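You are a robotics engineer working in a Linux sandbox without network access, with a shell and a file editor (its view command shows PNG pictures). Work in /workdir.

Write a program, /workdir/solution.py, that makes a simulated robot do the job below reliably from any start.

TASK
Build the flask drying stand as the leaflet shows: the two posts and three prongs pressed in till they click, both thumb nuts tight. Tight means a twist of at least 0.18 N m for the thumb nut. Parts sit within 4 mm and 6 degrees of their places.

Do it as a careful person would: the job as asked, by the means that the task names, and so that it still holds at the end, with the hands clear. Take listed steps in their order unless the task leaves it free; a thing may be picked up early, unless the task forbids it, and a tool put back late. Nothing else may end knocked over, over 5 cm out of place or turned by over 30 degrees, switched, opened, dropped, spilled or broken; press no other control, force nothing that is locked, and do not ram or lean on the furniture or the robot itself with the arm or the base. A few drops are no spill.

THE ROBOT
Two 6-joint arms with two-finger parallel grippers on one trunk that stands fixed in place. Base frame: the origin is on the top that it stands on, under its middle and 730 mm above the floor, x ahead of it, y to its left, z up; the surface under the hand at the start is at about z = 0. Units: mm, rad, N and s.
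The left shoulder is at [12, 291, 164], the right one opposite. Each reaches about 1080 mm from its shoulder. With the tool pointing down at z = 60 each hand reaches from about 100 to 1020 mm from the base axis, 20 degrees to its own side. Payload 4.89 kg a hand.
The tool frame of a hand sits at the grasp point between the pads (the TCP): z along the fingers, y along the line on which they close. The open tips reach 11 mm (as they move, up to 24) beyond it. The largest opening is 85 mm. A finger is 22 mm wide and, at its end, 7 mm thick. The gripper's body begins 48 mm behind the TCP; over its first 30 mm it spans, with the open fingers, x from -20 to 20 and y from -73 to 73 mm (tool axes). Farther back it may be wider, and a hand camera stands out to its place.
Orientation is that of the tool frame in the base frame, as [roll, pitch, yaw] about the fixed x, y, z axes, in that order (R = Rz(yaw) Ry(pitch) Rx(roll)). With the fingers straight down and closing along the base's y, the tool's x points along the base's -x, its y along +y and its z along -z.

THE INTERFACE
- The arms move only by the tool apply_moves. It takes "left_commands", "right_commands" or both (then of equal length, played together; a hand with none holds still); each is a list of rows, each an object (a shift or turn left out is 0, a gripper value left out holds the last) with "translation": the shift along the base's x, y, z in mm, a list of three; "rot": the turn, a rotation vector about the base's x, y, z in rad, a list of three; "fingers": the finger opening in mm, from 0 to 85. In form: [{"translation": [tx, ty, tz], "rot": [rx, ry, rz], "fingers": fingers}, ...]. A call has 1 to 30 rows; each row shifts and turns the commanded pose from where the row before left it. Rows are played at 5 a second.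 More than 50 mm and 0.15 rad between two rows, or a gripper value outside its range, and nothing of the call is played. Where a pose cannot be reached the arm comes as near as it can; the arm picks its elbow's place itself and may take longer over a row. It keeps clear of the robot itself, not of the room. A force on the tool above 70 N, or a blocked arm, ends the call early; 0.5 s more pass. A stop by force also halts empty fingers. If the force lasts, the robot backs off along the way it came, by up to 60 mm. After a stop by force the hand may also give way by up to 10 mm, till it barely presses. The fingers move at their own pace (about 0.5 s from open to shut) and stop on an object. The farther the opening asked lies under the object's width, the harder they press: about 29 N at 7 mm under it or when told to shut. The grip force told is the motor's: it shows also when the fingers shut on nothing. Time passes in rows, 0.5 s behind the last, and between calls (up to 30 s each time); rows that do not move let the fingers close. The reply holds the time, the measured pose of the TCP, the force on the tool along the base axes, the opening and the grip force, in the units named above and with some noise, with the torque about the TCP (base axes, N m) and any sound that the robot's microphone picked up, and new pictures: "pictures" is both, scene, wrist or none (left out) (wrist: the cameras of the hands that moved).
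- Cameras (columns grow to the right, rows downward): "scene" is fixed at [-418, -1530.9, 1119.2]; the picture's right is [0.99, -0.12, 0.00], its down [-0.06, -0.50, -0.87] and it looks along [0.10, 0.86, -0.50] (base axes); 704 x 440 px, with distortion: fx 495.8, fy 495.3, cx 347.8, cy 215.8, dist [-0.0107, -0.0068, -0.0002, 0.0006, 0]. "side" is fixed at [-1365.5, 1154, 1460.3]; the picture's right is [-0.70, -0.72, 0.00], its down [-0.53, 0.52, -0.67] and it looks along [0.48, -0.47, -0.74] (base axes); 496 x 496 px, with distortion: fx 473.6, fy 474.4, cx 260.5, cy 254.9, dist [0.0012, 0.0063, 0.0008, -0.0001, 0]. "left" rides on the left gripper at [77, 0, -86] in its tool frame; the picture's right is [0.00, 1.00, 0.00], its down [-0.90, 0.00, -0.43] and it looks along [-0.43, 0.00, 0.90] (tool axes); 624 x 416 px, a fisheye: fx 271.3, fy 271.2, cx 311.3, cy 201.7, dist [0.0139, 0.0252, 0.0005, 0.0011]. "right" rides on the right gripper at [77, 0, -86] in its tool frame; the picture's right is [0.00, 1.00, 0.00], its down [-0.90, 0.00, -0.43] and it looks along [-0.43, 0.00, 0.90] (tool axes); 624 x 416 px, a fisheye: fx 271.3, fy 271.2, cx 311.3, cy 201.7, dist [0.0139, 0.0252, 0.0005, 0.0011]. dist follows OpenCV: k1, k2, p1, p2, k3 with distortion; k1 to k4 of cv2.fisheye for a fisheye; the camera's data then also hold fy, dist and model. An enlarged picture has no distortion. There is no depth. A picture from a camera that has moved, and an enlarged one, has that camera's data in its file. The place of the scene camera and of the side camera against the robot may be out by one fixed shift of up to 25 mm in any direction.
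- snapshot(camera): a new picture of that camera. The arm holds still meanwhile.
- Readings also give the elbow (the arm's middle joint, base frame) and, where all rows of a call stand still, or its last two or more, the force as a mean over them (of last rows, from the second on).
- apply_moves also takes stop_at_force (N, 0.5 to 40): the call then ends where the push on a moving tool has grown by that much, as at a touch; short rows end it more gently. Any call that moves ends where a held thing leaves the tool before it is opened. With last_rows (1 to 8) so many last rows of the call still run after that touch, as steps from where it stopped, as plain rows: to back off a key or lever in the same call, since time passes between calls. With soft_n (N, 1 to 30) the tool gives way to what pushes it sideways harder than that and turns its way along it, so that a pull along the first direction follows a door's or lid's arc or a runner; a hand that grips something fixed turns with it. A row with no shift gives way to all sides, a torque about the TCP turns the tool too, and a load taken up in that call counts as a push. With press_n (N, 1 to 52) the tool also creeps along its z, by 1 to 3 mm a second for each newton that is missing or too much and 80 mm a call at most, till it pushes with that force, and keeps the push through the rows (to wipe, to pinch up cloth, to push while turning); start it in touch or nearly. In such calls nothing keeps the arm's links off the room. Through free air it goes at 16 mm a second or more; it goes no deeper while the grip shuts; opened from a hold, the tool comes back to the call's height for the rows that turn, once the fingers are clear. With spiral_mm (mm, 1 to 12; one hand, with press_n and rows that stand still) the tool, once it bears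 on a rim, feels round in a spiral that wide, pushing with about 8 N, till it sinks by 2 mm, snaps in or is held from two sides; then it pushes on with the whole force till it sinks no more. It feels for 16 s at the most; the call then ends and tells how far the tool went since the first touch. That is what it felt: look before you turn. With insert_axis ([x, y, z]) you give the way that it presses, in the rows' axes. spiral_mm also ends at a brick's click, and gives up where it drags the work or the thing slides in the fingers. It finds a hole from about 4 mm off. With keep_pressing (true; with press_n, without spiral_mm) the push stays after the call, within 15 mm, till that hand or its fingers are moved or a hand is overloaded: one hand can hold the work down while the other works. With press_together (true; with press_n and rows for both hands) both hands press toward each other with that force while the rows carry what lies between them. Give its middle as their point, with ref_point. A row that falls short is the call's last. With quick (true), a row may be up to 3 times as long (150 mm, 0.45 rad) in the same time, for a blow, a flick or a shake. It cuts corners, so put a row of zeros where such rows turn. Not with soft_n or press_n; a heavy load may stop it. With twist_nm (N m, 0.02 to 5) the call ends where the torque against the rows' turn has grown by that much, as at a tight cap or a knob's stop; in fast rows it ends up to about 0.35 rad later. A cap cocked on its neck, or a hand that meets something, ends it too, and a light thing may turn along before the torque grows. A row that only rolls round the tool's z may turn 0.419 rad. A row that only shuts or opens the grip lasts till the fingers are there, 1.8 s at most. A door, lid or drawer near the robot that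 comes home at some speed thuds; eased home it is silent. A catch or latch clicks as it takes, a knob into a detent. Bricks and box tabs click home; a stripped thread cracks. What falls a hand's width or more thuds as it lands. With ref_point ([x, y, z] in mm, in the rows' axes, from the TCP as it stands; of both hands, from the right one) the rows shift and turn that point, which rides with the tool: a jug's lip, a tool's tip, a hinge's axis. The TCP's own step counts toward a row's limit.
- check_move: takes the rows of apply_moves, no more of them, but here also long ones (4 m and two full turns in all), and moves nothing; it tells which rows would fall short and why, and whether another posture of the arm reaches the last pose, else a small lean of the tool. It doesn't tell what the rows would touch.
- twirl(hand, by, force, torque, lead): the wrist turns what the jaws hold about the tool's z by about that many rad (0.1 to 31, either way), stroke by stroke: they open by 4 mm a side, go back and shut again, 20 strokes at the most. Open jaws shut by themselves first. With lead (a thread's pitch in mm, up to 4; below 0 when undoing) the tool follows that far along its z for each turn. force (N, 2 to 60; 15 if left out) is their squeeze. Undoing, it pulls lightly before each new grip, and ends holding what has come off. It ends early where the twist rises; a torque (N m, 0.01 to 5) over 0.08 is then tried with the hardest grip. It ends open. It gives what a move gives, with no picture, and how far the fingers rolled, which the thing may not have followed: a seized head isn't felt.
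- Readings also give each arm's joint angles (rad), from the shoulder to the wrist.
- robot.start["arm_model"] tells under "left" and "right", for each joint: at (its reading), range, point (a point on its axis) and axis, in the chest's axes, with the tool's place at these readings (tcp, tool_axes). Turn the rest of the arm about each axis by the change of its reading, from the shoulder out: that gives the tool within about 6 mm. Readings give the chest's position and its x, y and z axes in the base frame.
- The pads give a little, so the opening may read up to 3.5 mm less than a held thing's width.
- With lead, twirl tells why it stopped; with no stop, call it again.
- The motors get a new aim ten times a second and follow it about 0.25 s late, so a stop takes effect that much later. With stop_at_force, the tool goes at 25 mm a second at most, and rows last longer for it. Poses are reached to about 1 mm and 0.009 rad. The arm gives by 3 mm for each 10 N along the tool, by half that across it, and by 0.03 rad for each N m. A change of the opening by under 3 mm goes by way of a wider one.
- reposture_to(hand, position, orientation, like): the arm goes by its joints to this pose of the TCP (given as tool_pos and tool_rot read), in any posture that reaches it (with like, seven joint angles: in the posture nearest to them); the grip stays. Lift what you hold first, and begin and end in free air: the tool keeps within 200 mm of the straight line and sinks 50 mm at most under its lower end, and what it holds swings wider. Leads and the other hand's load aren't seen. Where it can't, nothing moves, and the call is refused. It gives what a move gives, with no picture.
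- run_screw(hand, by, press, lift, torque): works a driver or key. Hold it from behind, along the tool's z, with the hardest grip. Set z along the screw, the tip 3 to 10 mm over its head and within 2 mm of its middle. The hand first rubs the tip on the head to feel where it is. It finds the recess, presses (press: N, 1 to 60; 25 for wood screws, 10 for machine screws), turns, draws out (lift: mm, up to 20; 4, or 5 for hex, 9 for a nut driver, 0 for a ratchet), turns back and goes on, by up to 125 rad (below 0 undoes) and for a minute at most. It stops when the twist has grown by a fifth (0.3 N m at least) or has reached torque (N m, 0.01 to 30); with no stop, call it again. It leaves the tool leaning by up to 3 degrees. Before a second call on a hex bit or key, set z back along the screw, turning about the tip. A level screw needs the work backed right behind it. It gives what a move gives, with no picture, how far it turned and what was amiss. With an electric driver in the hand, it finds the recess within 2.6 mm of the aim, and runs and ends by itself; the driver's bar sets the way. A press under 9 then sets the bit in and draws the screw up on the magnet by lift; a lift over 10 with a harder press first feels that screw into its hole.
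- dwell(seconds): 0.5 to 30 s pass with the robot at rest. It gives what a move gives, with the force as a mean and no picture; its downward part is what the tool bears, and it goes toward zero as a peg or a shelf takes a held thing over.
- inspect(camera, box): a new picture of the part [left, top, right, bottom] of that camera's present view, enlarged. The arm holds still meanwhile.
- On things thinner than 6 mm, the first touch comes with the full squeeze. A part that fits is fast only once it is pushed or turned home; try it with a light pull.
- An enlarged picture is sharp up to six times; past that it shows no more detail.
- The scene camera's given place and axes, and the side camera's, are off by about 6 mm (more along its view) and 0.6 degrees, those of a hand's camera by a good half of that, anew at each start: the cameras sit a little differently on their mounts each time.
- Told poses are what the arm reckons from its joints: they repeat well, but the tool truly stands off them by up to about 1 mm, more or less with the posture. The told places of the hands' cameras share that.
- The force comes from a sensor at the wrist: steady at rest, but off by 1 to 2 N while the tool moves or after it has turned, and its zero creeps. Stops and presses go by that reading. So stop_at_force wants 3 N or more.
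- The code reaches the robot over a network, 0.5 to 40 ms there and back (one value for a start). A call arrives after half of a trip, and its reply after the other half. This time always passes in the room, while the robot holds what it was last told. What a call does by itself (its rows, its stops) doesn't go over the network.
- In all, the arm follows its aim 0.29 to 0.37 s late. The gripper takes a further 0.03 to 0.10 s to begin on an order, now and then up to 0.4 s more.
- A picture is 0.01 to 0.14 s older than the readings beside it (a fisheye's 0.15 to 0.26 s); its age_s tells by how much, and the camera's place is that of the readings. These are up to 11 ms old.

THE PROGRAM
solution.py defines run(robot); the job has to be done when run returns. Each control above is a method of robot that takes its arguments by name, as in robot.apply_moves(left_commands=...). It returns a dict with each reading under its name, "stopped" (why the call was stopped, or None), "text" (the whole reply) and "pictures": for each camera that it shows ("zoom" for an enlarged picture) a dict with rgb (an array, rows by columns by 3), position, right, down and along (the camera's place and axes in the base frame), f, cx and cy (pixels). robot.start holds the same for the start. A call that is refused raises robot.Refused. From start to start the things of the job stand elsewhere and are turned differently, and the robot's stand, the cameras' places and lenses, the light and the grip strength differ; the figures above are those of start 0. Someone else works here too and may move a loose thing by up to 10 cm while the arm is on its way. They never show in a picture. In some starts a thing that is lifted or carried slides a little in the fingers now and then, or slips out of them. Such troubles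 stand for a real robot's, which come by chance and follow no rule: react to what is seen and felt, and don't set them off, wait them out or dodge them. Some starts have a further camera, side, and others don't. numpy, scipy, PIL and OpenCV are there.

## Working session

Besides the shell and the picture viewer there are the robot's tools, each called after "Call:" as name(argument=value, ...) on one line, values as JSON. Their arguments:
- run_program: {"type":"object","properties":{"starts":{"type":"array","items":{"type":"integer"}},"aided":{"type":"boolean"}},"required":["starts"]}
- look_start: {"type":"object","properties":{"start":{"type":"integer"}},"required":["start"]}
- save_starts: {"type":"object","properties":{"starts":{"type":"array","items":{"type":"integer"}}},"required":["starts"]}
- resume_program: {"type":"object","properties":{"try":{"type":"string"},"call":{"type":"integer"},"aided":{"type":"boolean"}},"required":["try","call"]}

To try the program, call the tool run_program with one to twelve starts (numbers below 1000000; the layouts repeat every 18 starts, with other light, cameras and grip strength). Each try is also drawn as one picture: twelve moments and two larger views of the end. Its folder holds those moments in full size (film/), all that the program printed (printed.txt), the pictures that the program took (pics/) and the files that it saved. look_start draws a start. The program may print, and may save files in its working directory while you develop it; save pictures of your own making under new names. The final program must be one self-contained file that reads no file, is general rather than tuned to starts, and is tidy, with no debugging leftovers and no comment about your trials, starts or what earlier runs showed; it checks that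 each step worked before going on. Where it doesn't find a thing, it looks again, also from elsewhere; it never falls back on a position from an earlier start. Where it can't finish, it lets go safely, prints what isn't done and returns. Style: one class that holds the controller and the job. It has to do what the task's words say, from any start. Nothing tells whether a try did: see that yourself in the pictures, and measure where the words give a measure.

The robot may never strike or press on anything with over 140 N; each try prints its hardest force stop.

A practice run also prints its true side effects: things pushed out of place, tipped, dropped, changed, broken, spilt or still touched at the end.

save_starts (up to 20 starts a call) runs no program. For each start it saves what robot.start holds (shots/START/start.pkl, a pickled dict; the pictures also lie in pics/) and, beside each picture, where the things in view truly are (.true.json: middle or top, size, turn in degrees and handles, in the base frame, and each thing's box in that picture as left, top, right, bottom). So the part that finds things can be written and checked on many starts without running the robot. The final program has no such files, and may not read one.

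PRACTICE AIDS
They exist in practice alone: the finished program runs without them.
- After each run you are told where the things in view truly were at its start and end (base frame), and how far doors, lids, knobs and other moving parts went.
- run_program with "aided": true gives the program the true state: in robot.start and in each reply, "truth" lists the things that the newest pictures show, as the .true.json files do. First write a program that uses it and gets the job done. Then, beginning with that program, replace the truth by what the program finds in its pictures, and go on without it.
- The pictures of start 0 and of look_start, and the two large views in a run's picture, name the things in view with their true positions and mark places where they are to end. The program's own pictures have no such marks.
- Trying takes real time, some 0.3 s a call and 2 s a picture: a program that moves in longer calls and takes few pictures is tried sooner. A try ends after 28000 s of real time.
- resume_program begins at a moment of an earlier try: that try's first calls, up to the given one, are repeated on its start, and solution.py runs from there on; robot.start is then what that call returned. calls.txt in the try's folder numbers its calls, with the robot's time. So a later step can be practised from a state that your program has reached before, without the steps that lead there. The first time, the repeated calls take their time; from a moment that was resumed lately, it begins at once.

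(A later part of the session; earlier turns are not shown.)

```bash
cd /workdir && ls && cat mk.sh && cat src/tail.py 2>/dev/null || cat tail.py; echo ------; cat extra.py; wc -l src/*
```

```text
__pycache__
b1.py
b2.py
b3.py
b4.py
c1.py
c2.py
c3.py
c4.py
cal.py
d1.py
d2.py
d3.py
d3_0.pkl
d3_1.pkl
d3r.py
d4.py
d5.py
d5a.txt
d5b.txt
dd.py
dv.py
e1.py
ed.py
ex.py
ex2.py
ex3.py
ex4.py
extra.py
extra_drop.py
feat.pkl
fk.py
g1.py
g2.py
g3.py
geo.py
h1.py
kin.py
lg.sh
lib0.py
main.py
mk.sh
mont.py
mv.py
p1.py
p1_0.txt
p1_1.txt
p2.py
p3.py
pics
q.py
runs
sh.py
sh2.py
shots
solution.py
src
src_v1
src_v2
src_v3
start0
t1.py
t_survey.py
tail.py
truth.py
v
#!/bin/bash
# mk.sh [final | resume RUN CALL] ; extra.py (if there) is appended to dev builds
cd /workdir; cat src/*.py > main.py
if [ "$1" = final ]; then cp main.py solution.py; else cat main.py tail.py > solution.py; [ -f extra.py ] && cat extra.py >> solution.py; fi
if [ "$1" = resume ]; then python3 -c "
import pickle,glob
m=pickle.load(open(glob.glob('runs/$2*')[0]+'/marks.pkl','rb')); print('RESUME=%r'%pickle.dumps(m[$3]))" >> solution.py; fi
python3 -m py_compile solution.py && wc -l solution.py


# ======== development tracing
import pickle, time, copy, traceback
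_TN={'leaflet':'drying stand leaflet','base':'drying stand base','holder':'peg holder','grid':'draining grid','shelf':'slotted shelf','cup':'brush cup','nut':'thumb nut','post':'square post','prong':'flask prong'}
np.set_printoptions(suppress=True,precision=2,linewidth=250)
class Traced(StandBuilder):
    hush=0
    def loose_fit(s,*a):
        s.hush=1
        try: return super().loose_fit(*a)
        finally: s.hush=0
    def __init__(s,robot):
        s.log=open('log.txt','w'); s.n=0; s.depth=0; s.states={}; s.truth=[]; s.marks={}
        super().__init__(robot)
    def say(s,*a): print(' '*s.depth+' '.join(str(x) for x in a),file=s.log,flush=True)
    def state(s):
        return dict(readings={a:b for a,b in s.readings.items() if a not in('pictures','arm_model','text')},things={n:(None if t.pose is None else t.pose.copy(),t.carrier) for n,t in s.things.items()},flags={n:(t.found,t.done) for n,t in s.things.items()},catches=s.catches,mount=copy.deepcopy(s.mount_error),colour=dict(s.table_colour))
    def call(s,control,**k):
        if control in('snapshot','inspect'): s.states[s.n+1]=dict(s.state(),control=control,args=k)
        try: r=super().call(control,**k)
        except Exception as e:
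            s.say('#REFUSED',control,e); raise
        s.n+=1
        h=k.get('hand') or k.get('camera') or ('left' if 'left_commands' in k else 'right' if 'right_commands' in k else s.hand_at_work())
        if control in('snapshot','inspect'):
            s.states[s.n]['truth']=r.get('truth')
            s.say('#%d'%s.n,control,h,k.get('box',''),('HEARD '+r['heard']) if r.get('heard') else '')
            if control=='snapshot' and r.get('truth'): s.truth=r['truth']
        else:
            o={a:b for a,b in k.items() if not a.endswith('commands') and a!='hand'}; rows=k.get(h+'_commands',[])
            s.say('#%d'%s.n,'t%.0f'%r['t'],control if control!='apply_moves' else 'mv%d'%len(rows),h[0],o or '',r[h+'_tool_pos'],'F',r[h+'_ft_force'],'Tz',r[h+'_wrist_torque'][2],'g',r[h+'_finger_gap'],('STOP '+r['stopped'][:110]) if r['stopped'] else '',('HEARD '+r['heard']) if r.get('heard') else '',*[l[:150] for l in r['text'].split('\n') if 'since the first touch' in l])
        return r
    def err(s,thing):
        if not s.known(thing): return 'unknown'
        P=s.pose_of(thing); c=carry(P,thing.kind.middle); out='at %s yaw %.1f tilt %.1f'%(c.round(1),np.degrees(np.arctan2(P[1,0],P[0,0])),np.degrees(np.arccos(np.clip(P[2,2],-1,1))))
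        tr=[t for t in s.truth if t['name']==_TN[thing.name.split()[0]]]
        if tr:
            t=min(tr,key=lambda t:length(c-t['centre'])); out+=' | TRUE d %s yaw %s tilt %s'%((c-t['centre']).round(1),t['yaw'],t.get('tilt'))
        return out
def _wrap(name):
    f=getattr(StandBuilder,name)
    def g(s,*a,**k):
        th=[x for x in a if hasattr(x,'kind')]; t0=time.process_time()
        quiet=name in('fit','plan','candidates','twist_home','room_to_roll')
        if name=='install': s.marks[s.n]=s.state()
        if not quiet: s.say('>',name,*[x.name for x in th],*[x for x in a if isinstance(x,(str,int))]); s.depth+=1
        try: r=f(s,*a,**k)
        except Exception as e:
            if not quiet: s.depth-=1
            s.say('< EXC',name,repr(e)[:200]); raise
        if not quiet: s.depth-=1
        if name=='fit' and s.hush: pass
        elif name=='fit': s.say('fit',th[0].name,'q %.2f seen %.2f'%(r.quality,r.seen),'moved',(r.pose-a[2])[:3,3],(1000*rotation_between(a[2],r.pose)).round(0),('mount %s strain %.1f'%(r.mount,r.strain)) if 'mount' in k else '')
        elif name=='candidates':
            if len(a)<3 or a[2]!=12 or r[0][0]<0.75: s.say('cand',th[0].name,a[2:3],[(round(x[0],2),*x[1][:2,3].round().tolist()) for x in r[:3]])
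        elif name=='plan': s.say('plan',th[0].name,r and (r.hand,r.contact[:3,3].round(),'tilt %.0f'%np.degrees(np.arccos(min(1,-r.contact[2,2]))),'cost %.1f'%r.cost),'%.1fs'%(time.process_time()-t0))
        elif name in('track','spot','measure_in_hand','in_place','examine'): s.say('<',name,r,s.err(th[0]),('inhand %s pitch %.1f'%(th[0].pose[:3,3],np.degrees(np.arctan2(th[0].pose[0,2],-th[0].pose[2,2])))) if th[0].carrier in HANDS else '')
        elif name=='glimpse': s.say('<',name,None if r is None else (carry(r,th[0].kind.middle).round(),attitude(r)))
        elif r is not None and not r: s.say('<',name,r)
        return r
    setattr(Traced,name,g)
for _n in 'fit plan candidates track spot measure_in_hand calibrate pick grasp bring insert tighten twist_home push_home install shift_aside measure_base sits lose stand_back in_place glimpse examine set_down'.split():
    if hasattr(StandBuilder,_n): _wrap(_n)
RESUME=None
def run(robot):
    s=Traced(robot)
    try:
        if RESUME:
            st=pickle.loads(RESUME); s.mount_error=st['mount']; s.table_colour=st['colour']; s.calibrated=set(HANDS); s.catches=st['catches']
            for n,t in s.things.items(): (t.pose,t.carrier),(t.found,t.done)=st['things'][n],st['flags'][n]
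            s.look_round=lambda:True; _i=s.install; s.install=lambda t:t.done or _i(t)
        s.build()
    except Exception: s.say(traceback.format_exc()); print(traceback.format_exc()[-600:])
    finally: pickle.dump(s.states,open('states.pkl','wb')); pickle.dump(s.marks,open('marks.pkl','wb'))
------


# ======== deliberate drops within a job
class Dropper(Traced):
    armed=None; count={}
    def grasp(s,hand,thing,*a):
        n=s.count[thing.name]=s.count.get(thing.name,0)+1
        s.armed=s.rng.uniform(*WINDOW) if n==1 and s.rng.uniform()<CHANCE[thing.name.split()[0]] else None
        return super().grasp(hand,thing,*a)
    def align(s,hand,*a):
        if s.held_by(hand): s.armed=None
        return super().align(hand,*a)
    def call(s,control,**k):
        if control=='apply_moves':
            hand='left' if 'left_commands' in k else 'right'; rows=k[hand+'_commands']; th=s.held_by(hand)
            if th and s.armed is not None:
                n=max(0,int(s.armed/0.2))
                if n<len(rows):
                    rows=[dict(r) for r in rows[:n+4]]; rows[n]['fingers']=th.kind.width+7; s.armed=None; s.say('TEST DROP',th.name,'row',n)
                    super().call(control,**{hand+'_commands':rows+[row()]})
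                    r=dict(super().call(control,**{hand+'_commands':[{'fingers':0}]*2})); r['stopped']='test drop'; return r
                s.armed-=0.2*len(rows)+0.5
        return super().call(control,**k)
    def tighten(s,hand,nut): pass
    def push_home(s,thing): return True if thing.name[:3]=='nut' else super().push_home(thing)
    def sits(s,thing,view): return True if thing.name[:3]=='nut' and s.flag else super().sits(thing,view)
    def let_go(s,*a): s.flag=a[1].carrier=='base'; return super().let_go(*a)
    def lose(s,t): s.flag=False; return super().lose(t)
    def build(s):
        global print,ATTEMPTS
        s.rng=np.random.default_rng(int(abs(s.readings['left_tool_pos'][0])*1000)); pr=print; print=lambda *a:s.say('PRINT',*a); ATTEMPTS=7; out=[]; s.flag=False
        s.persist(s.look_round)
        for name in SEATS:
            need={'shelf':['post 1','post 2'],'nut':['shelf']}.get(name.split()[0],[])
            if all(s.things[x].done for x in need):
                n=s.n; ok=s.persist(s.install,s.things[name]); out.append('%s:%s%d'%(name.replace(' ',''),'' if ok else 'FAIL',s.n-n))
                if not ok:
                    s.persist(s.stand_back)
                    if not s.things[name].found: s.things[name].pose=s.things[name].carrier=None
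        pr(' '.join(out))
WINDOW=(1.5,5.5); CHANCE=dict(grid=0.3,shelf=0.3,cup=0.8,post=0.8,nut=0.7,prong=0.7)
Traced=Dropper
  199 src/a_geom.py
  202 src/b_parts.py
  293 src/b_vision.py
  240 src/c_motion.py
   92 src/d_see.py
  228 src/e_find.py
  106 src/f_plan.py
  368 src/g_job.py
 1728 total
```

```bash
cd /workdir && cat src/a_geom.py src/b_parts.py
```

```text
"""Builds the flask drying stand with two arms and their hand cameras.

Order of the leaflet: grid, cup, two posts, shelf, two thumb nuts, three prongs.
Each part is found in a picture, gripped, measured in the hand, felt into its
place and checked there. Lengths are mm, angles rad, poses 4 x 4 matrices.
"""
from itertools import cycle, product
from types import SimpleNamespace

import cv2
import numpy as np
from scipy.ndimage import map_coordinates
from scipy.spatial.transform import Rotation

# ---------------------------------------------------------------- geometry

UP = np.array([0.0, 0.0, 1.0])
DOWN = np.diag([-1.0, 1.0, -1.0, 1.0])


def shift(x=0.0, y=0.0, z=0.0):
    pose = np.eye(4)
    pose[:3, 3] = x, y, z
    return pose


def turn(x=0.0, y=0.0, z=0.0):
    pose = np.eye(4)
    pose[:3, :3] = cv2.Rodrigues(np.array([x, y, z], float))[0]
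    return pose


def inverse(pose):
    return np.linalg.inv(pose)


def carry(pose, points):
    """Points of a pose's own frame in the frame that the pose is given in."""
    points = np.asarray(points, float)
    if pose.ndim == 2:
        return points @ pose[:3, :3].T + pose[:3, 3]
    return points @ pose[:, :3, :3].transpose(0, 2, 1) + pose[:, None, :3, 3]


def rotation_between(start, end):
    return Rotation.from_matrix(end[:3, :3] @ start[:3, :3].T).as_rotvec()


def length(vectors):
    return np.linalg.norm(vectors, axis=-1)


def unit(vectors):
    return vectors / (length(vectors)[..., None] + 1e-12)


def approach(tool):
    """The steepest way up from a tool pose that does not lead across the pads."""
    return unit(UP - tool[2, 1] * tool[:3, 1])


def straight(start, end, step=12.0):
    """Poses along a straight move, both ends included."""
    travel, twist = end[:3, 3] - start[:3, 3], rotation_between(start, end)
    count = max(1, int(np.ceil(max(length(travel), 330 * length(twist)) / step)))
    share = np.linspace(0, 1, count + 1)[:, None]
    poses = np.tile(start, (count + 1, 1, 1))
    poses[:, :3, :3] = Rotation.from_rotvec(share * twist).as_matrix() @ start[:3, :3]
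    poses[:, :3, 3] += share * travel
    return poses


def block(x, y, low, high, half_x, half_y=None, corner=0.0):
    """An upright prism with rounded corners; round if only one half width is given."""
    if half_y is None:
        half_y = corner = half_x
    return x, y, low, high, half_x, half_y, corner


def rim(x, y, z, half_x, half_y=None, corner=0.0):
    """Points round a level rounded rectangle or circle."""
    if half_y is None:
        half_y = corner = half_x
    angle = (np.arange(48) // 12 + np.arange(48) % 12 / 11) * np.pi / 2
    side = np.repeat([[1, 1], [-1, 1], [-1, -1], [1, -1]], 12, axis=0)
    flat = side * [half_x - corner, half_y - corner] + corner * np.c_[np.cos(angle), np.sin(angle)]
    return np.unique(np.c_[flat + [x, y], np.full(48, z)].round(6), axis=0)


def distance_to_blocks(points, pose, blocks):
    """Distance from each point to the nearest of a thing's blocks (below 0 inside)."""
    x, y, low, high, half_x, half_y, corner = np.array(blocks, float).T
    local = carry(inverse(pose), points.reshape(-1, 3))
    out_x = abs(local[:, :1] - x) - half_x + corner
    out_y = abs(local[:, 1:2] - y) - half_y + corner
    out_z = abs(local[:, 2:] - (low + high) / 2) - (high - low) / 2
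    flat = np.hypot(np.maximum(out_x, 0), np.maximum(out_y, 0)) - corner
    distance = np.hypot(np.maximum(flat, 0), np.maximum(out_z, 0))
    return distance.min(axis=1).reshape(points.shape[:-1])


# ---------------------------------------------------------------- the robot's shape

HANDS = ('left', 'right')
MIRROR = {'left': np.array([1.0, -1.0, 1.0]), 'right': np.ones(3)}
SHOULDER = np.array([60.0, -420.0, 164.0])
UPPER_ARM, FOREARM, WRIST_OFFSET, WRIST_LINK, HAND_LENGTH = 425.0, 392.0, 134.0, 100.0, 242.0
JOINT_LOW = np.array([-2.9, -1.6, 0.2, -1.1, 0.35, -2.98])
JOINT_HIGH = np.array([2.9, 1.9, 2.77, 4.7, 2.8, 2.98])
ARM_RADII = np.array([84, 74, 62] + [58, 60, 62] + [24] * 3 + [52] * 9 + [60] * 3 + [46] * 8 + [44] * 4, float)
PEDESTAL, HOUSING, UPPER_PARTS, FOREARM_PARTS, WRIST_PARTS = 3, 9, 18, slice(21, 28), 29
PARKINGS = [np.array([swing, lean, bend, lean + bend, np.pi / 2, 0.0])
            for swings in ((-1.8, -2.3, -2.75, -1.2), (-0.8, -0.4, 0.0, 0.4))
            for lean, bend in ((-0.25, 1.6), (0.3, 0.7), (-0.2, 1.0), (-0.6, 1.6)) for swing in swings]
PEDESTALS = ((60, -420, 100), (60, 420, 100), (0, 0, 70))
MAST = np.array([[0, 0, 20, 52], [15, 0, 95, 42], [-45, 0, 110, 36]]
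                + [[20 - 0.19 * z, 0, z, 26] for z in range(130, 1000, 25)], float)


def finger_reach(gap):
    """How far the finger tips stand beyond the TCP at this opening."""
    return np.sqrt(57.1 ** 2 - (gap / 2 - 4.9) ** 2) - 32


def hand_spheres(gap):
    """The hand as spheres (x, y, z, radius) in the tool frame."""
    tip, half = finger_reach(gap), gap / 2
    spheres = [[0, 0, z, 43] for z in (-255, -215, -180, -145, -112)]
    spheres += [[-46, 0, -105, 24], [50, 0, -112, 14], [85, 0, -103, 22]]
    for side in (-1, 1):
        spheres += [[0, side * 24, -72, 27], [0, side * (58 + 0.12 * gap), -72, 17],
                    [0, side * (half + 24), tip - 52, 16], [0, side * (half + 9), tip - 47, 13],
                    [0, side * (41 + 0.31 * gap), tip / 2 - 62, 16]]
        spheres += [[x, side * (half + out), tip - back, radius] for x in (-6, 6)
                    for out, back, radius in ((4, 5.5, 5.5), (5, 14, 6.5), (7, 23, 7.5), (8, 33, 8))]
    return np.array(spheres, float)


def forward(hand, joints):
    """Tool poses and the middles of the arm's spheres for rows of six joint angles."""
    q = np.atleast_2d(joints).T[:, :, None]
    out = np.hstack([np.cos(q[0]), np.sin(q[0]), 0 * q[0]])
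    across = np.cross(UP, out)
    shoulder = SHOULDER + 0 * out
    elbow = shoulder + UPPER_ARM * (out * np.sin(q[1]) + UP * np.cos(q[1]))
    cuff = elbow + FOREARM * (out * np.sin(q[1] + q[2]) + UP * np.cos(q[1] + q[2]))
    pitch = q[1] + q[2] - q[3]
    back = UP * np.sin(pitch) - out * np.cos(pitch)
    knuckle = cuff + WRIST_OFFSET * across
    z = np.sin(q[4]) * np.cross(back, across) + np.cos(q[4]) * across
    x = np.cos(q[5]) * back + np.sin(q[5]) * np.cross(z, back)
    tcp = knuckle - WRIST_LINK * back + HAND_LENGTH * z
    middles = [shoulder + UP * rise for rise in (-134, -70, 10)]
    middles += [shoulder + across * offset for offset in (70, 115, 155)]
    middles += [shoulder + 193 * across + 42 * (out * np.sin(angle) - UP * np.cos(angle)) for angle in (-0.9, 0, 0.9)]
    middles += [shoulder + 138 * across + t * (elbow - shoulder) for t in np.linspace(0.1, 0.9, 9)]
    middles += [elbow + across * offset for offset in (145, 75, 7)]
    middles += [elbow + 7 * across + t * (cuff - elbow) for t in np.linspace(0.12, 0.9, 8)]
    middles += [cuff, cuff + 65 * across, knuckle + 8 * back, knuckle - 50 * back]
    mirror = MIRROR[hand]
    poses = np.tile(np.eye(4), (len(out), 1, 1))
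    poses[:, :3] = np.stack([x * mirror, np.cross(z * mirror, x * mirror), z * mirror, tcp * mirror], axis=2)
    return poses, np.stack(middles, axis=1) * mirror


def joints_for(hand, poses):
    """Joint angles for tool poses, elbow up; NaN where a pose is out of reach."""
    poses = poses.reshape(-1, 4, 4)
    x, z, tcp = (poses[:, :3, column] * MIRROR[hand] for column in (0, 2, 3))
    wrist = tcp - HAND_LENGTH * z - SHOULDER
    with np.errstate(invalid='ignore'):
        swing = np.arctan2(wrist[:, 1], wrist[:, 0]) - np.arcsin(WRIST_OFFSET / length(wrist[:, :2]))
        out = np.c_[np.cos(swing), np.sin(swing), 0 * swing]
        across = np.cross(UP, out)
        back = unit(np.cross(across, z))
        knuckle = wrist + WRIST_LINK * back
        far, high = (knuckle * out).sum(axis=1), knuckle[:, 2]
        bend = np.arccos((far ** 2 + high ** 2 - UPPER_ARM ** 2 - FOREARM ** 2) / (2 * UPPER_ARM * FOREARM))
        lean = np.arctan2(far, high) - np.arctan2(FOREARM * np.sin(bend), UPPER_ARM + FOREARM * np.cos(bend))
        pitch = np.arctan2(back[:, 2], -(back * out).sum(axis=1))
        joints = np.c_[swing, lean, bend, lean + bend - pitch, np.arccos((z * across).sum(axis=1)),
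                       np.arctan2((x * np.cross(z, back)).sum(axis=1), (x * back).sum(axis=1))]
        joints[~((joints > JOINT_LOW) & (joints < JOINT_HIGH)).all(axis=1)] = np.nan
    return joints


def gaps_between(middles, radii, other_middles, other_radii):
    """For each posture, the least gap between two sets of spheres."""
    square = ((middles ** 2).sum(axis=-1)[..., None] + (other_middles ** 2).sum(axis=-1)[..., None, :]
              - 2 * middles @ np.swapaxes(other_middles, -1, -2))
    return (np.sqrt(np.maximum(square, 0)) - radii[:, None] - other_radii).min(axis=(1, 2))


def other_hand(hand):
    return HANDS[hand == 'left']


def row(travel=(0, 0, 0), twist=(0, 0, 0)):
    return {'translation': [float(value) for value in travel], 'rot': [float(value) for value in twist]}


# ---------------------------------------------------------------- the things of the job
#
# Each kind has its origin under its middle, z up as it stands in the finished stand.
# blocks: its bulk. turns: its symmetry about z. width, spots: where the pads take it.
# lead_in: how far above its seat it meets the stand. push: the force that seats it.
# held: its outlines as seen in the hand. looks: how it shows from above when it stands
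# upright, lies on its side (its -x upward) or stands on its head.

UPRIGHT, LYING, UPSIDE_DOWN = 1, 0, -1


def attitude(pose):
    return round(0.7 * pose[2, 2])


def points(xs, ys, zs):
    return np.array(list(product(xs, ys, zs)), float)


def hull(*rims):
    return np.vstack(rims)


def look(probes, around, edges=(), leans=(), sway=(0.01, 0.01)):
    """probes: groups of points that show a colour; around: the same for what lies beside the thing.

    edges: convex outlines, each with the cue that tells its inside from its outside.
    leans: turns about x and y in which it may come to rest on other things; sway: its scatter about these.
    """
    return SimpleNamespace(probes=probes, around=around, edges=list(edges), leans=[(0, 0), *leans], sway=sway)


def kind(blocks, looks, held=(), turns=1, **handling):
    corners = np.vstack([rim(x, y, z, a, b, corner) for x, y, low, high, a, b, corner in blocks for z in (low, high)])
    return SimpleNamespace(blocks=blocks, looks=looks, held=list(held or looks[UPRIGHT].edges), turns=turns, corners=corners,
                           middle=(corners.min(axis=0) + corners.max(axis=0)) / 2, **handling)


def beside(colour, half_x, half_y, z):
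    """Probes along the four sides of a level rectangle."""
    shares = np.array([-0.6, 0, 0.6])
    return [(colour, np.vstack([points(half_x * shares, [-half_y, half_y], [z]), points([-half_x, half_x], half_y * shares, [z])]))]


SQUARE_SOCKETS = ((-100, 45), (100, 45))
ROUND_SOCKETS = ((-95, -36), (-30, -36), (35, -36))
RING = (97, -36)
PLATE_TOP = 24.0
PLATE_LEANS = dict(leans=[(0, 0.22), (0, 0.44), (0.4, 0)], sway=(0.2, 0.15))
PLATE_SPOTS = [(x, 0, 5) for x in (0, -30, 30, -60, 60)]
CUP_WALL, CUP_MOUTH = hull(rim(0, 0, 0.5, 24), rim(0, 0, 69.6, 24)), rim(0, 0, 69.6, 21)
KNURL, HUB = hull(rim(0, 0, 5, 13.7), rim(0, 0, 17.4, 13.7)), hull(rim(0, 0, 0, 7.7), rim(0, 0, 5, 7.7))
STUD = hull(rim(0, 0, 125, 2.9), rim(0, 0, 144.5, 2.9), rim(0, 0, 146, 2))
PRONG_TIP = hull(rim(0, 0, 102, 6.5), *[rim(0, 0, 124.5 + 4 * np.sin(angle), 2.5 + 4 * np.cos(angle))
                                       for angle in np.linspace(0, np.pi / 2, 5)])
COLLAR, ROD = hull(rim(0, 0, 12.7, 7.7), rim(0, 0, 24, 7.7), rim(0, 0, 25, 6.7)), hull(rim(0, 0, 25, 4), rim(0, 0, 102, 4))
LEAFLET_FACE = shift(y=-94) @ turn(x=-0.47)

KINDS = {
    'leaflet': kind(
        [block(0, z / 4, 0, z + 30, 212, 98 - z / 4) for z in range(0, 265, 30)],
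        {UPRIGHT: look(
            [('pale', carry(LEAFLET_FACE, points(xs, [0], zs)))
             for xs, zs in ((range(-190, 60, 38), [10]), ([-200], [30, 70, 110]), ([200], [30, 70, 110]),
                            (range(-150, 151, 50), [70, 110, 150]))]
            + [('deep', carry(LEAFLET_FACE, points([98, 118, 138, 158], [0], [26, 40])))],
            [('wood', points(range(-190, 191, 38), [-108], [0]))]
            + [('wood', points([x], [-98, -90, -82], [0])) for x in (-226, 226)])}),
    'base': kind(
        [block(0, 0, 0, PLATE_TOP, 130, 75, 3), block(*RING, 0, 33, 28)]
        + [block(x, y, 0, 52, 11.2, 11.2, 5) for x, y in SQUARE_SOCKETS]
        + [block(x, y, 0, 40, 8.9) for x, y in ROUND_SOCKETS],
        {UPRIGHT: look(
            [('pale', np.vstack([points([-65, -20, 20, 65], [8, 35, 66], [24]), points([-121, 121], [8], [24]),
                                 points([-120, -62, 2, 60], [-67], [24])])),
             ('dark', np.array([[x, y, 42] for x, y in SQUARE_SOCKETS] + [[x, y, 33] for x, y in ROUND_SOCKETS], float))],
            beside('wood', 144.5, 89.5, 10),
            [(hull(*[rim(x, y, z, 11.15, 11.15, 5) for z in (24, 52)]), 'dark') for x, y in SQUARE_SOCKETS]
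            + [(hull(rim(x, y, 24, 8.9), rim(x, y, 38.3, 8.9), rim(x, y, 39.8, 7.9)), 'dark') for x, y in ROUND_SOCKETS]
            + [(hull(rim(*RING, 24, 28), rim(*RING, 33, 28)), 'dark'),
               (hull(*[rim(0, 0, z, 130, 75, 2) for z in (1, 23.5)]), 'cool')])}),
    'holder': kind(
        [block(0, 0, 0, 19, 125, 25)],
        {UPRIGHT: look([], [('not green', np.vstack([rim(x, 0, 122, 24)[::6] for x in (0, 50, 100)]))])}),
    'grid': kind(
        [block(0, 0, 0, 10, 91, 28)],
        {UPRIGHT: look(
            [('green', np.vstack([points([-65, 0, 65], [-19, 19], [10]), points([-87, -32, 32, 87], [-24, 24], [10])]))],
            beside('not green', 100.5, 37.5, 5),
            [(hull(rim(0, 0, 0, 91, 28), rim(0, 0, 10, 91, 28)), 'green')]
            + [(rim(x, 0, 10, 9.45), 'gap in green') for x in (-65, 0, 65)], **PLATE_LEANS)},
        turns=2, width=56, spots=PLATE_SPOTS, lead_in=16, push=6),
    'shelf': kind(
        [block(0, 0, 0, 10, 118, 28)],
        {UPRIGHT: look(
            [('pale', np.vstack([points([-111, -88, 88, 111], [-20, 20], [10]), points([-44, 0, 44], [-24, 24], [10])]))],
            beside('wood', 127.5, 37.5, 5),
            [(rim(0, 0, 10, 118, 28), 'white')] + [(rim(x, 0, 9.8, 3.5), 'gap in white') for x in (-100, 100)]
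            + [(rim(12.5 * k, 0, 10, 1.9, 20.8), 'gap in white') for k in (-6, -3, 0, 3, 6)], **PLATE_LEANS)},
        turns=2, width=56, spots=PLATE_SPOTS, lead_in=21, push=6),
    'cup': kind(
        [block(0, 0, 0, 70, 24)],
        {UPRIGHT: look([('blue', rim(0, 0, 68, 20)[::4]), ('deep', points([-10, 10], [-10, 10], [50, 66]))],
                       beside('not blue', 38.5, 38.5, 10), [(rim(0, 0, 69.6, 24), 'blue'), (CUP_MOUTH, 'gap in white')]),
         LYING: look([('blue', points([0], [-19, 0, 19], [5, 35, 65]))],
                     [('not blue', np.vstack([points([0], [-32, 32], [10, 35, 60]), points([0], [-15, 15], [-12, 82])]))],
                     [(CUP_WALL, 'blue'), (CUP_MOUTH, 'gap in white')], [(0, 0.35), (0, -0.35)], (0.01, 0.15)),
         UPSIDE_DOWN: look([('blue', np.vstack([rim(0, 0, 2, 20)[::4], [[0, 0, 2]]]))],
                           beside('not blue', 38.5, 38.5, 60), [(CUP_WALL, 'blue')])},
        [(rim(0, 0, 69.6, 24), 'blue'), (CUP_MOUTH, 'gap in white'), (CUP_WALL, 'blue')],
        turns=12, width=48, spots=[(0, 0, 60), (0, 0, 40)], lead_in=9, push=6),
    'nut': kind(
        [block(0, 0, 0, 18, 14)],
        {UPRIGHT: look([('dark', np.vstack([rim(0, 0, 11, 10)[::6], [[0, 0, 11]]]))],
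                       beside('not dark', 24, 24, 9), [(KNURL, 'dark')]),
         LYING: look([('dark', np.vstack([points([0], [-11, 0, 11], [8, 15]), points([0], [-4, 4], [2])]))],
                     [('not dark', np.vstack([points([0], [-20, 20], [5, 14]), points([0], [-9, 0, 9], [-6, 24])]))],
                     [(KNURL, 'dark'), (HUB, 'dark')]),
         UPSIDE_DOWN: look([('dark', np.vstack([rim(0, 0, 11, 10)[::6], [[0, 0, 11]]]))],
                           beside('not dark', 24, 24, 9), [(KNURL, 'dark'), (rim(0, 0, 0, 3.4), 'hole')])},
        turns=12, width=28, spots=[(0, 0, 10)], lead_in=5, push=5),
    'post': kind(
        [block(0, 0, 0, 125, 7, 7, 1), block(0, 0, 125, 146, 3)],
        {UPRIGHT: look([('steel', np.vstack([points([-4, 4], [-4, 4], [125]), [[0, 0, 132]]]))], beside('wood', 17, 17, 125),
                       [(rim(0, 0, 125, 7, 7, 1), 'cool'), (np.maximum(STUD, [-3, -3, 131]), None)],
                       [(0, 0.3), (0.3, 0)], (0.12, 0.12)),
         LYING: look([('steel', points([-7], [-3, 3], [6, 35, 63, 90, 119])), ('steel', points([0], [0], [131, 136, 141]))],
                     [('wood', np.vstack([points([-3], [-16, 16], [15, 45, 75, 105]), points([0], [-9, 9], [135, 143]),
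                                          points([0], [-3, 3], [-9])]))],
                     [(points([-7], [-6.5, 6.5], [0.5, 124.5]), 'cool'), (STUD, None)], [(0, 0.21), (0, -0.21)], (0.04, 0.12))},
        [(rim(0, 0, 125, 7, 7, 1), None), (STUD, None), (hull(rim(0, 0, 0, 7, 7, 1), rim(0, 0, 125, 7, 7, 1)), None)],
        turns=4, width=14, spots=[(0, 0, 110), (0, 0, 85), (0, 0, 60)], lead_in=28, push=12),
    'prong': kind(
        [block(0, 0, 0, 102, 4), block(0, 0, 12.7, 25, 7.7), block(0, 0, 102, 128.5, 6.5)],
        {UPRIGHT: look([('green', points([0], [0], [110, 116, 122])), ('dark', rim(0, 0, 20, 5)[::8])],
                       [('not green', rim(0, 0, 116, 24)[::6])], [(PRONG_TIP, 'green'), (COLLAR, 'dark')], [(0, 0.28)], (0.12, 0.12)),
         LYING: look([('green', points([0], [-3, 3], [107, 115, 123])), ('dark', points([0], [-3, 3], [16, 22])),
                      ('steel', points([0], [0], range(35, 96, 15)))], [],
                     [(PRONG_TIP, 'green'), (COLLAR, 'dark'), (ROD, None)], [(0, 0.2), (0, -0.2)], (0.01, 0.12))},
        [(PRONG_TIP, None), (COLLAR, None), (ROD, None)],
        turns=12, width=13.5, spots=[(0, 0, 122), (0, 0, 130)], lead_in=13, push=10),
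}

IN_HOLDER = {'post 1': shift(-100, 0, 5), 'post 2': shift(-50, 0, 5),
             'prong 1': shift(0, 0, 6), 'prong 2': shift(50, 0, 6), 'prong 3': shift(100, 0, 6)}
NAMES = ['leaflet', 'base', 'holder', 'grid', 'shelf', 'cup', 'nut 1', 'nut 2'] + list(IN_HOLDER)
SEATS = {'grid': shift(-30, -36, PLATE_TOP), 'cup': shift(*RING, PLATE_TOP),
         'post 1': shift(-100, 45, PLATE_TOP), 'post 2': shift(100, 45, PLATE_TOP), 'shelf': shift(0, 45, 149),
         'nut 1': shift(-100, 45, 159), 'nut 2': shift(100, 45, 159),
         'prong 1': shift(-95, -36, 27), 'prong 2': shift(-30, -36, 27), 'prong 3': shift(35, -36, 27)}
THREAD, STROKE, TIGHT, TWIST_AIM = 6.4, 2.6, 0.21, 0.3
ATTEMPTS = 10
SHIFT_STEP, TURN_STEP = 1.05, 0.0087
OPENING = 18.0
TILTS = np.radians(np.arange(-180, 180, 15))
LOOKOUTS = [(420, -150, 180), (400, -150, -90), (450, -400, -150), (330, -50, 90), (200, 200, 180), (400, -150, 0)]
TABLE = (-220.0, 780.0, -720.0, 840.0)
TRAVEL_FLOOR = 195.0
UNSEEN_ZONES = {'leaflet': [block(600, 0, 0, 270, 190, 430)],
                'holder': [block(330, y, 0, 155, 100, 170) for y in (-440, 440)]}


def span(blocks):
    """Radius of a ball about a thing's origin that holds all its blocks."""
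    return max(np.sqrt((abs(x) + a) ** 2 + (abs(y) + b) ** 2 + high ** 2) for x, y, _, high, a, b, _ in blocks)


def spheres_of(shape, pose):
    """Spheres (x, y, z, radius) that fill a thing at this pose."""
    spheres = []
    for x, y, low, high, half_x, half_y, _ in shape.blocks:
        half = np.array([half_x, half_y, (high - low) / 2])
        radius = half.min()
        axes = [np.linspace(radius - size, size - radius, 1 + int(np.ceil((size - radius) / max(radius, 9))))
                for size in half]
        middles = carry(pose, points(*axes) + [x, y, (low + high) / 2])
        spheres.append(np.c_[middles, np.full(len(middles), radius + 1)])
    return np.vstack(spheres)


def rest(shape, way, lean=(0, 0), height=0.0):
    """A thing's pose in this attitude and lean, its middle over the origin and its lowest point at that height."""
    pose = turn(*lean) @ turn(y=np.arccos(way)) @ shift(*-shape.middle)
    return shift(z=height - carry(pose, shape.corners)[:, 2].min()) @ pose


def heading(shape, pose):
    """The level frame at a thing's middle, turned as the thing is from its rest."""
    level = pose @ turn(y=-np.arccos(attitude(pose)))
    return shift(*carry(pose, shape.middle)) @ turn(z=np.arctan2(level[1, 0], level[0, 0]))


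def laid_flat(shape, pose, level=0.0):
    """The nearest pose in which a thing rests squarely on a surface at this height."""
    return shift(z=level - carry(pose, shape.middle)[2]) @ heading(shape, pose) @ rest(shape, attitude(pose))


def apart(shape, pose, other):
    """How far a thing's corners are apart between two poses, at the most."""
    return length(carry(pose, shape.corners) - carry(other, shape.corners)).max()
```

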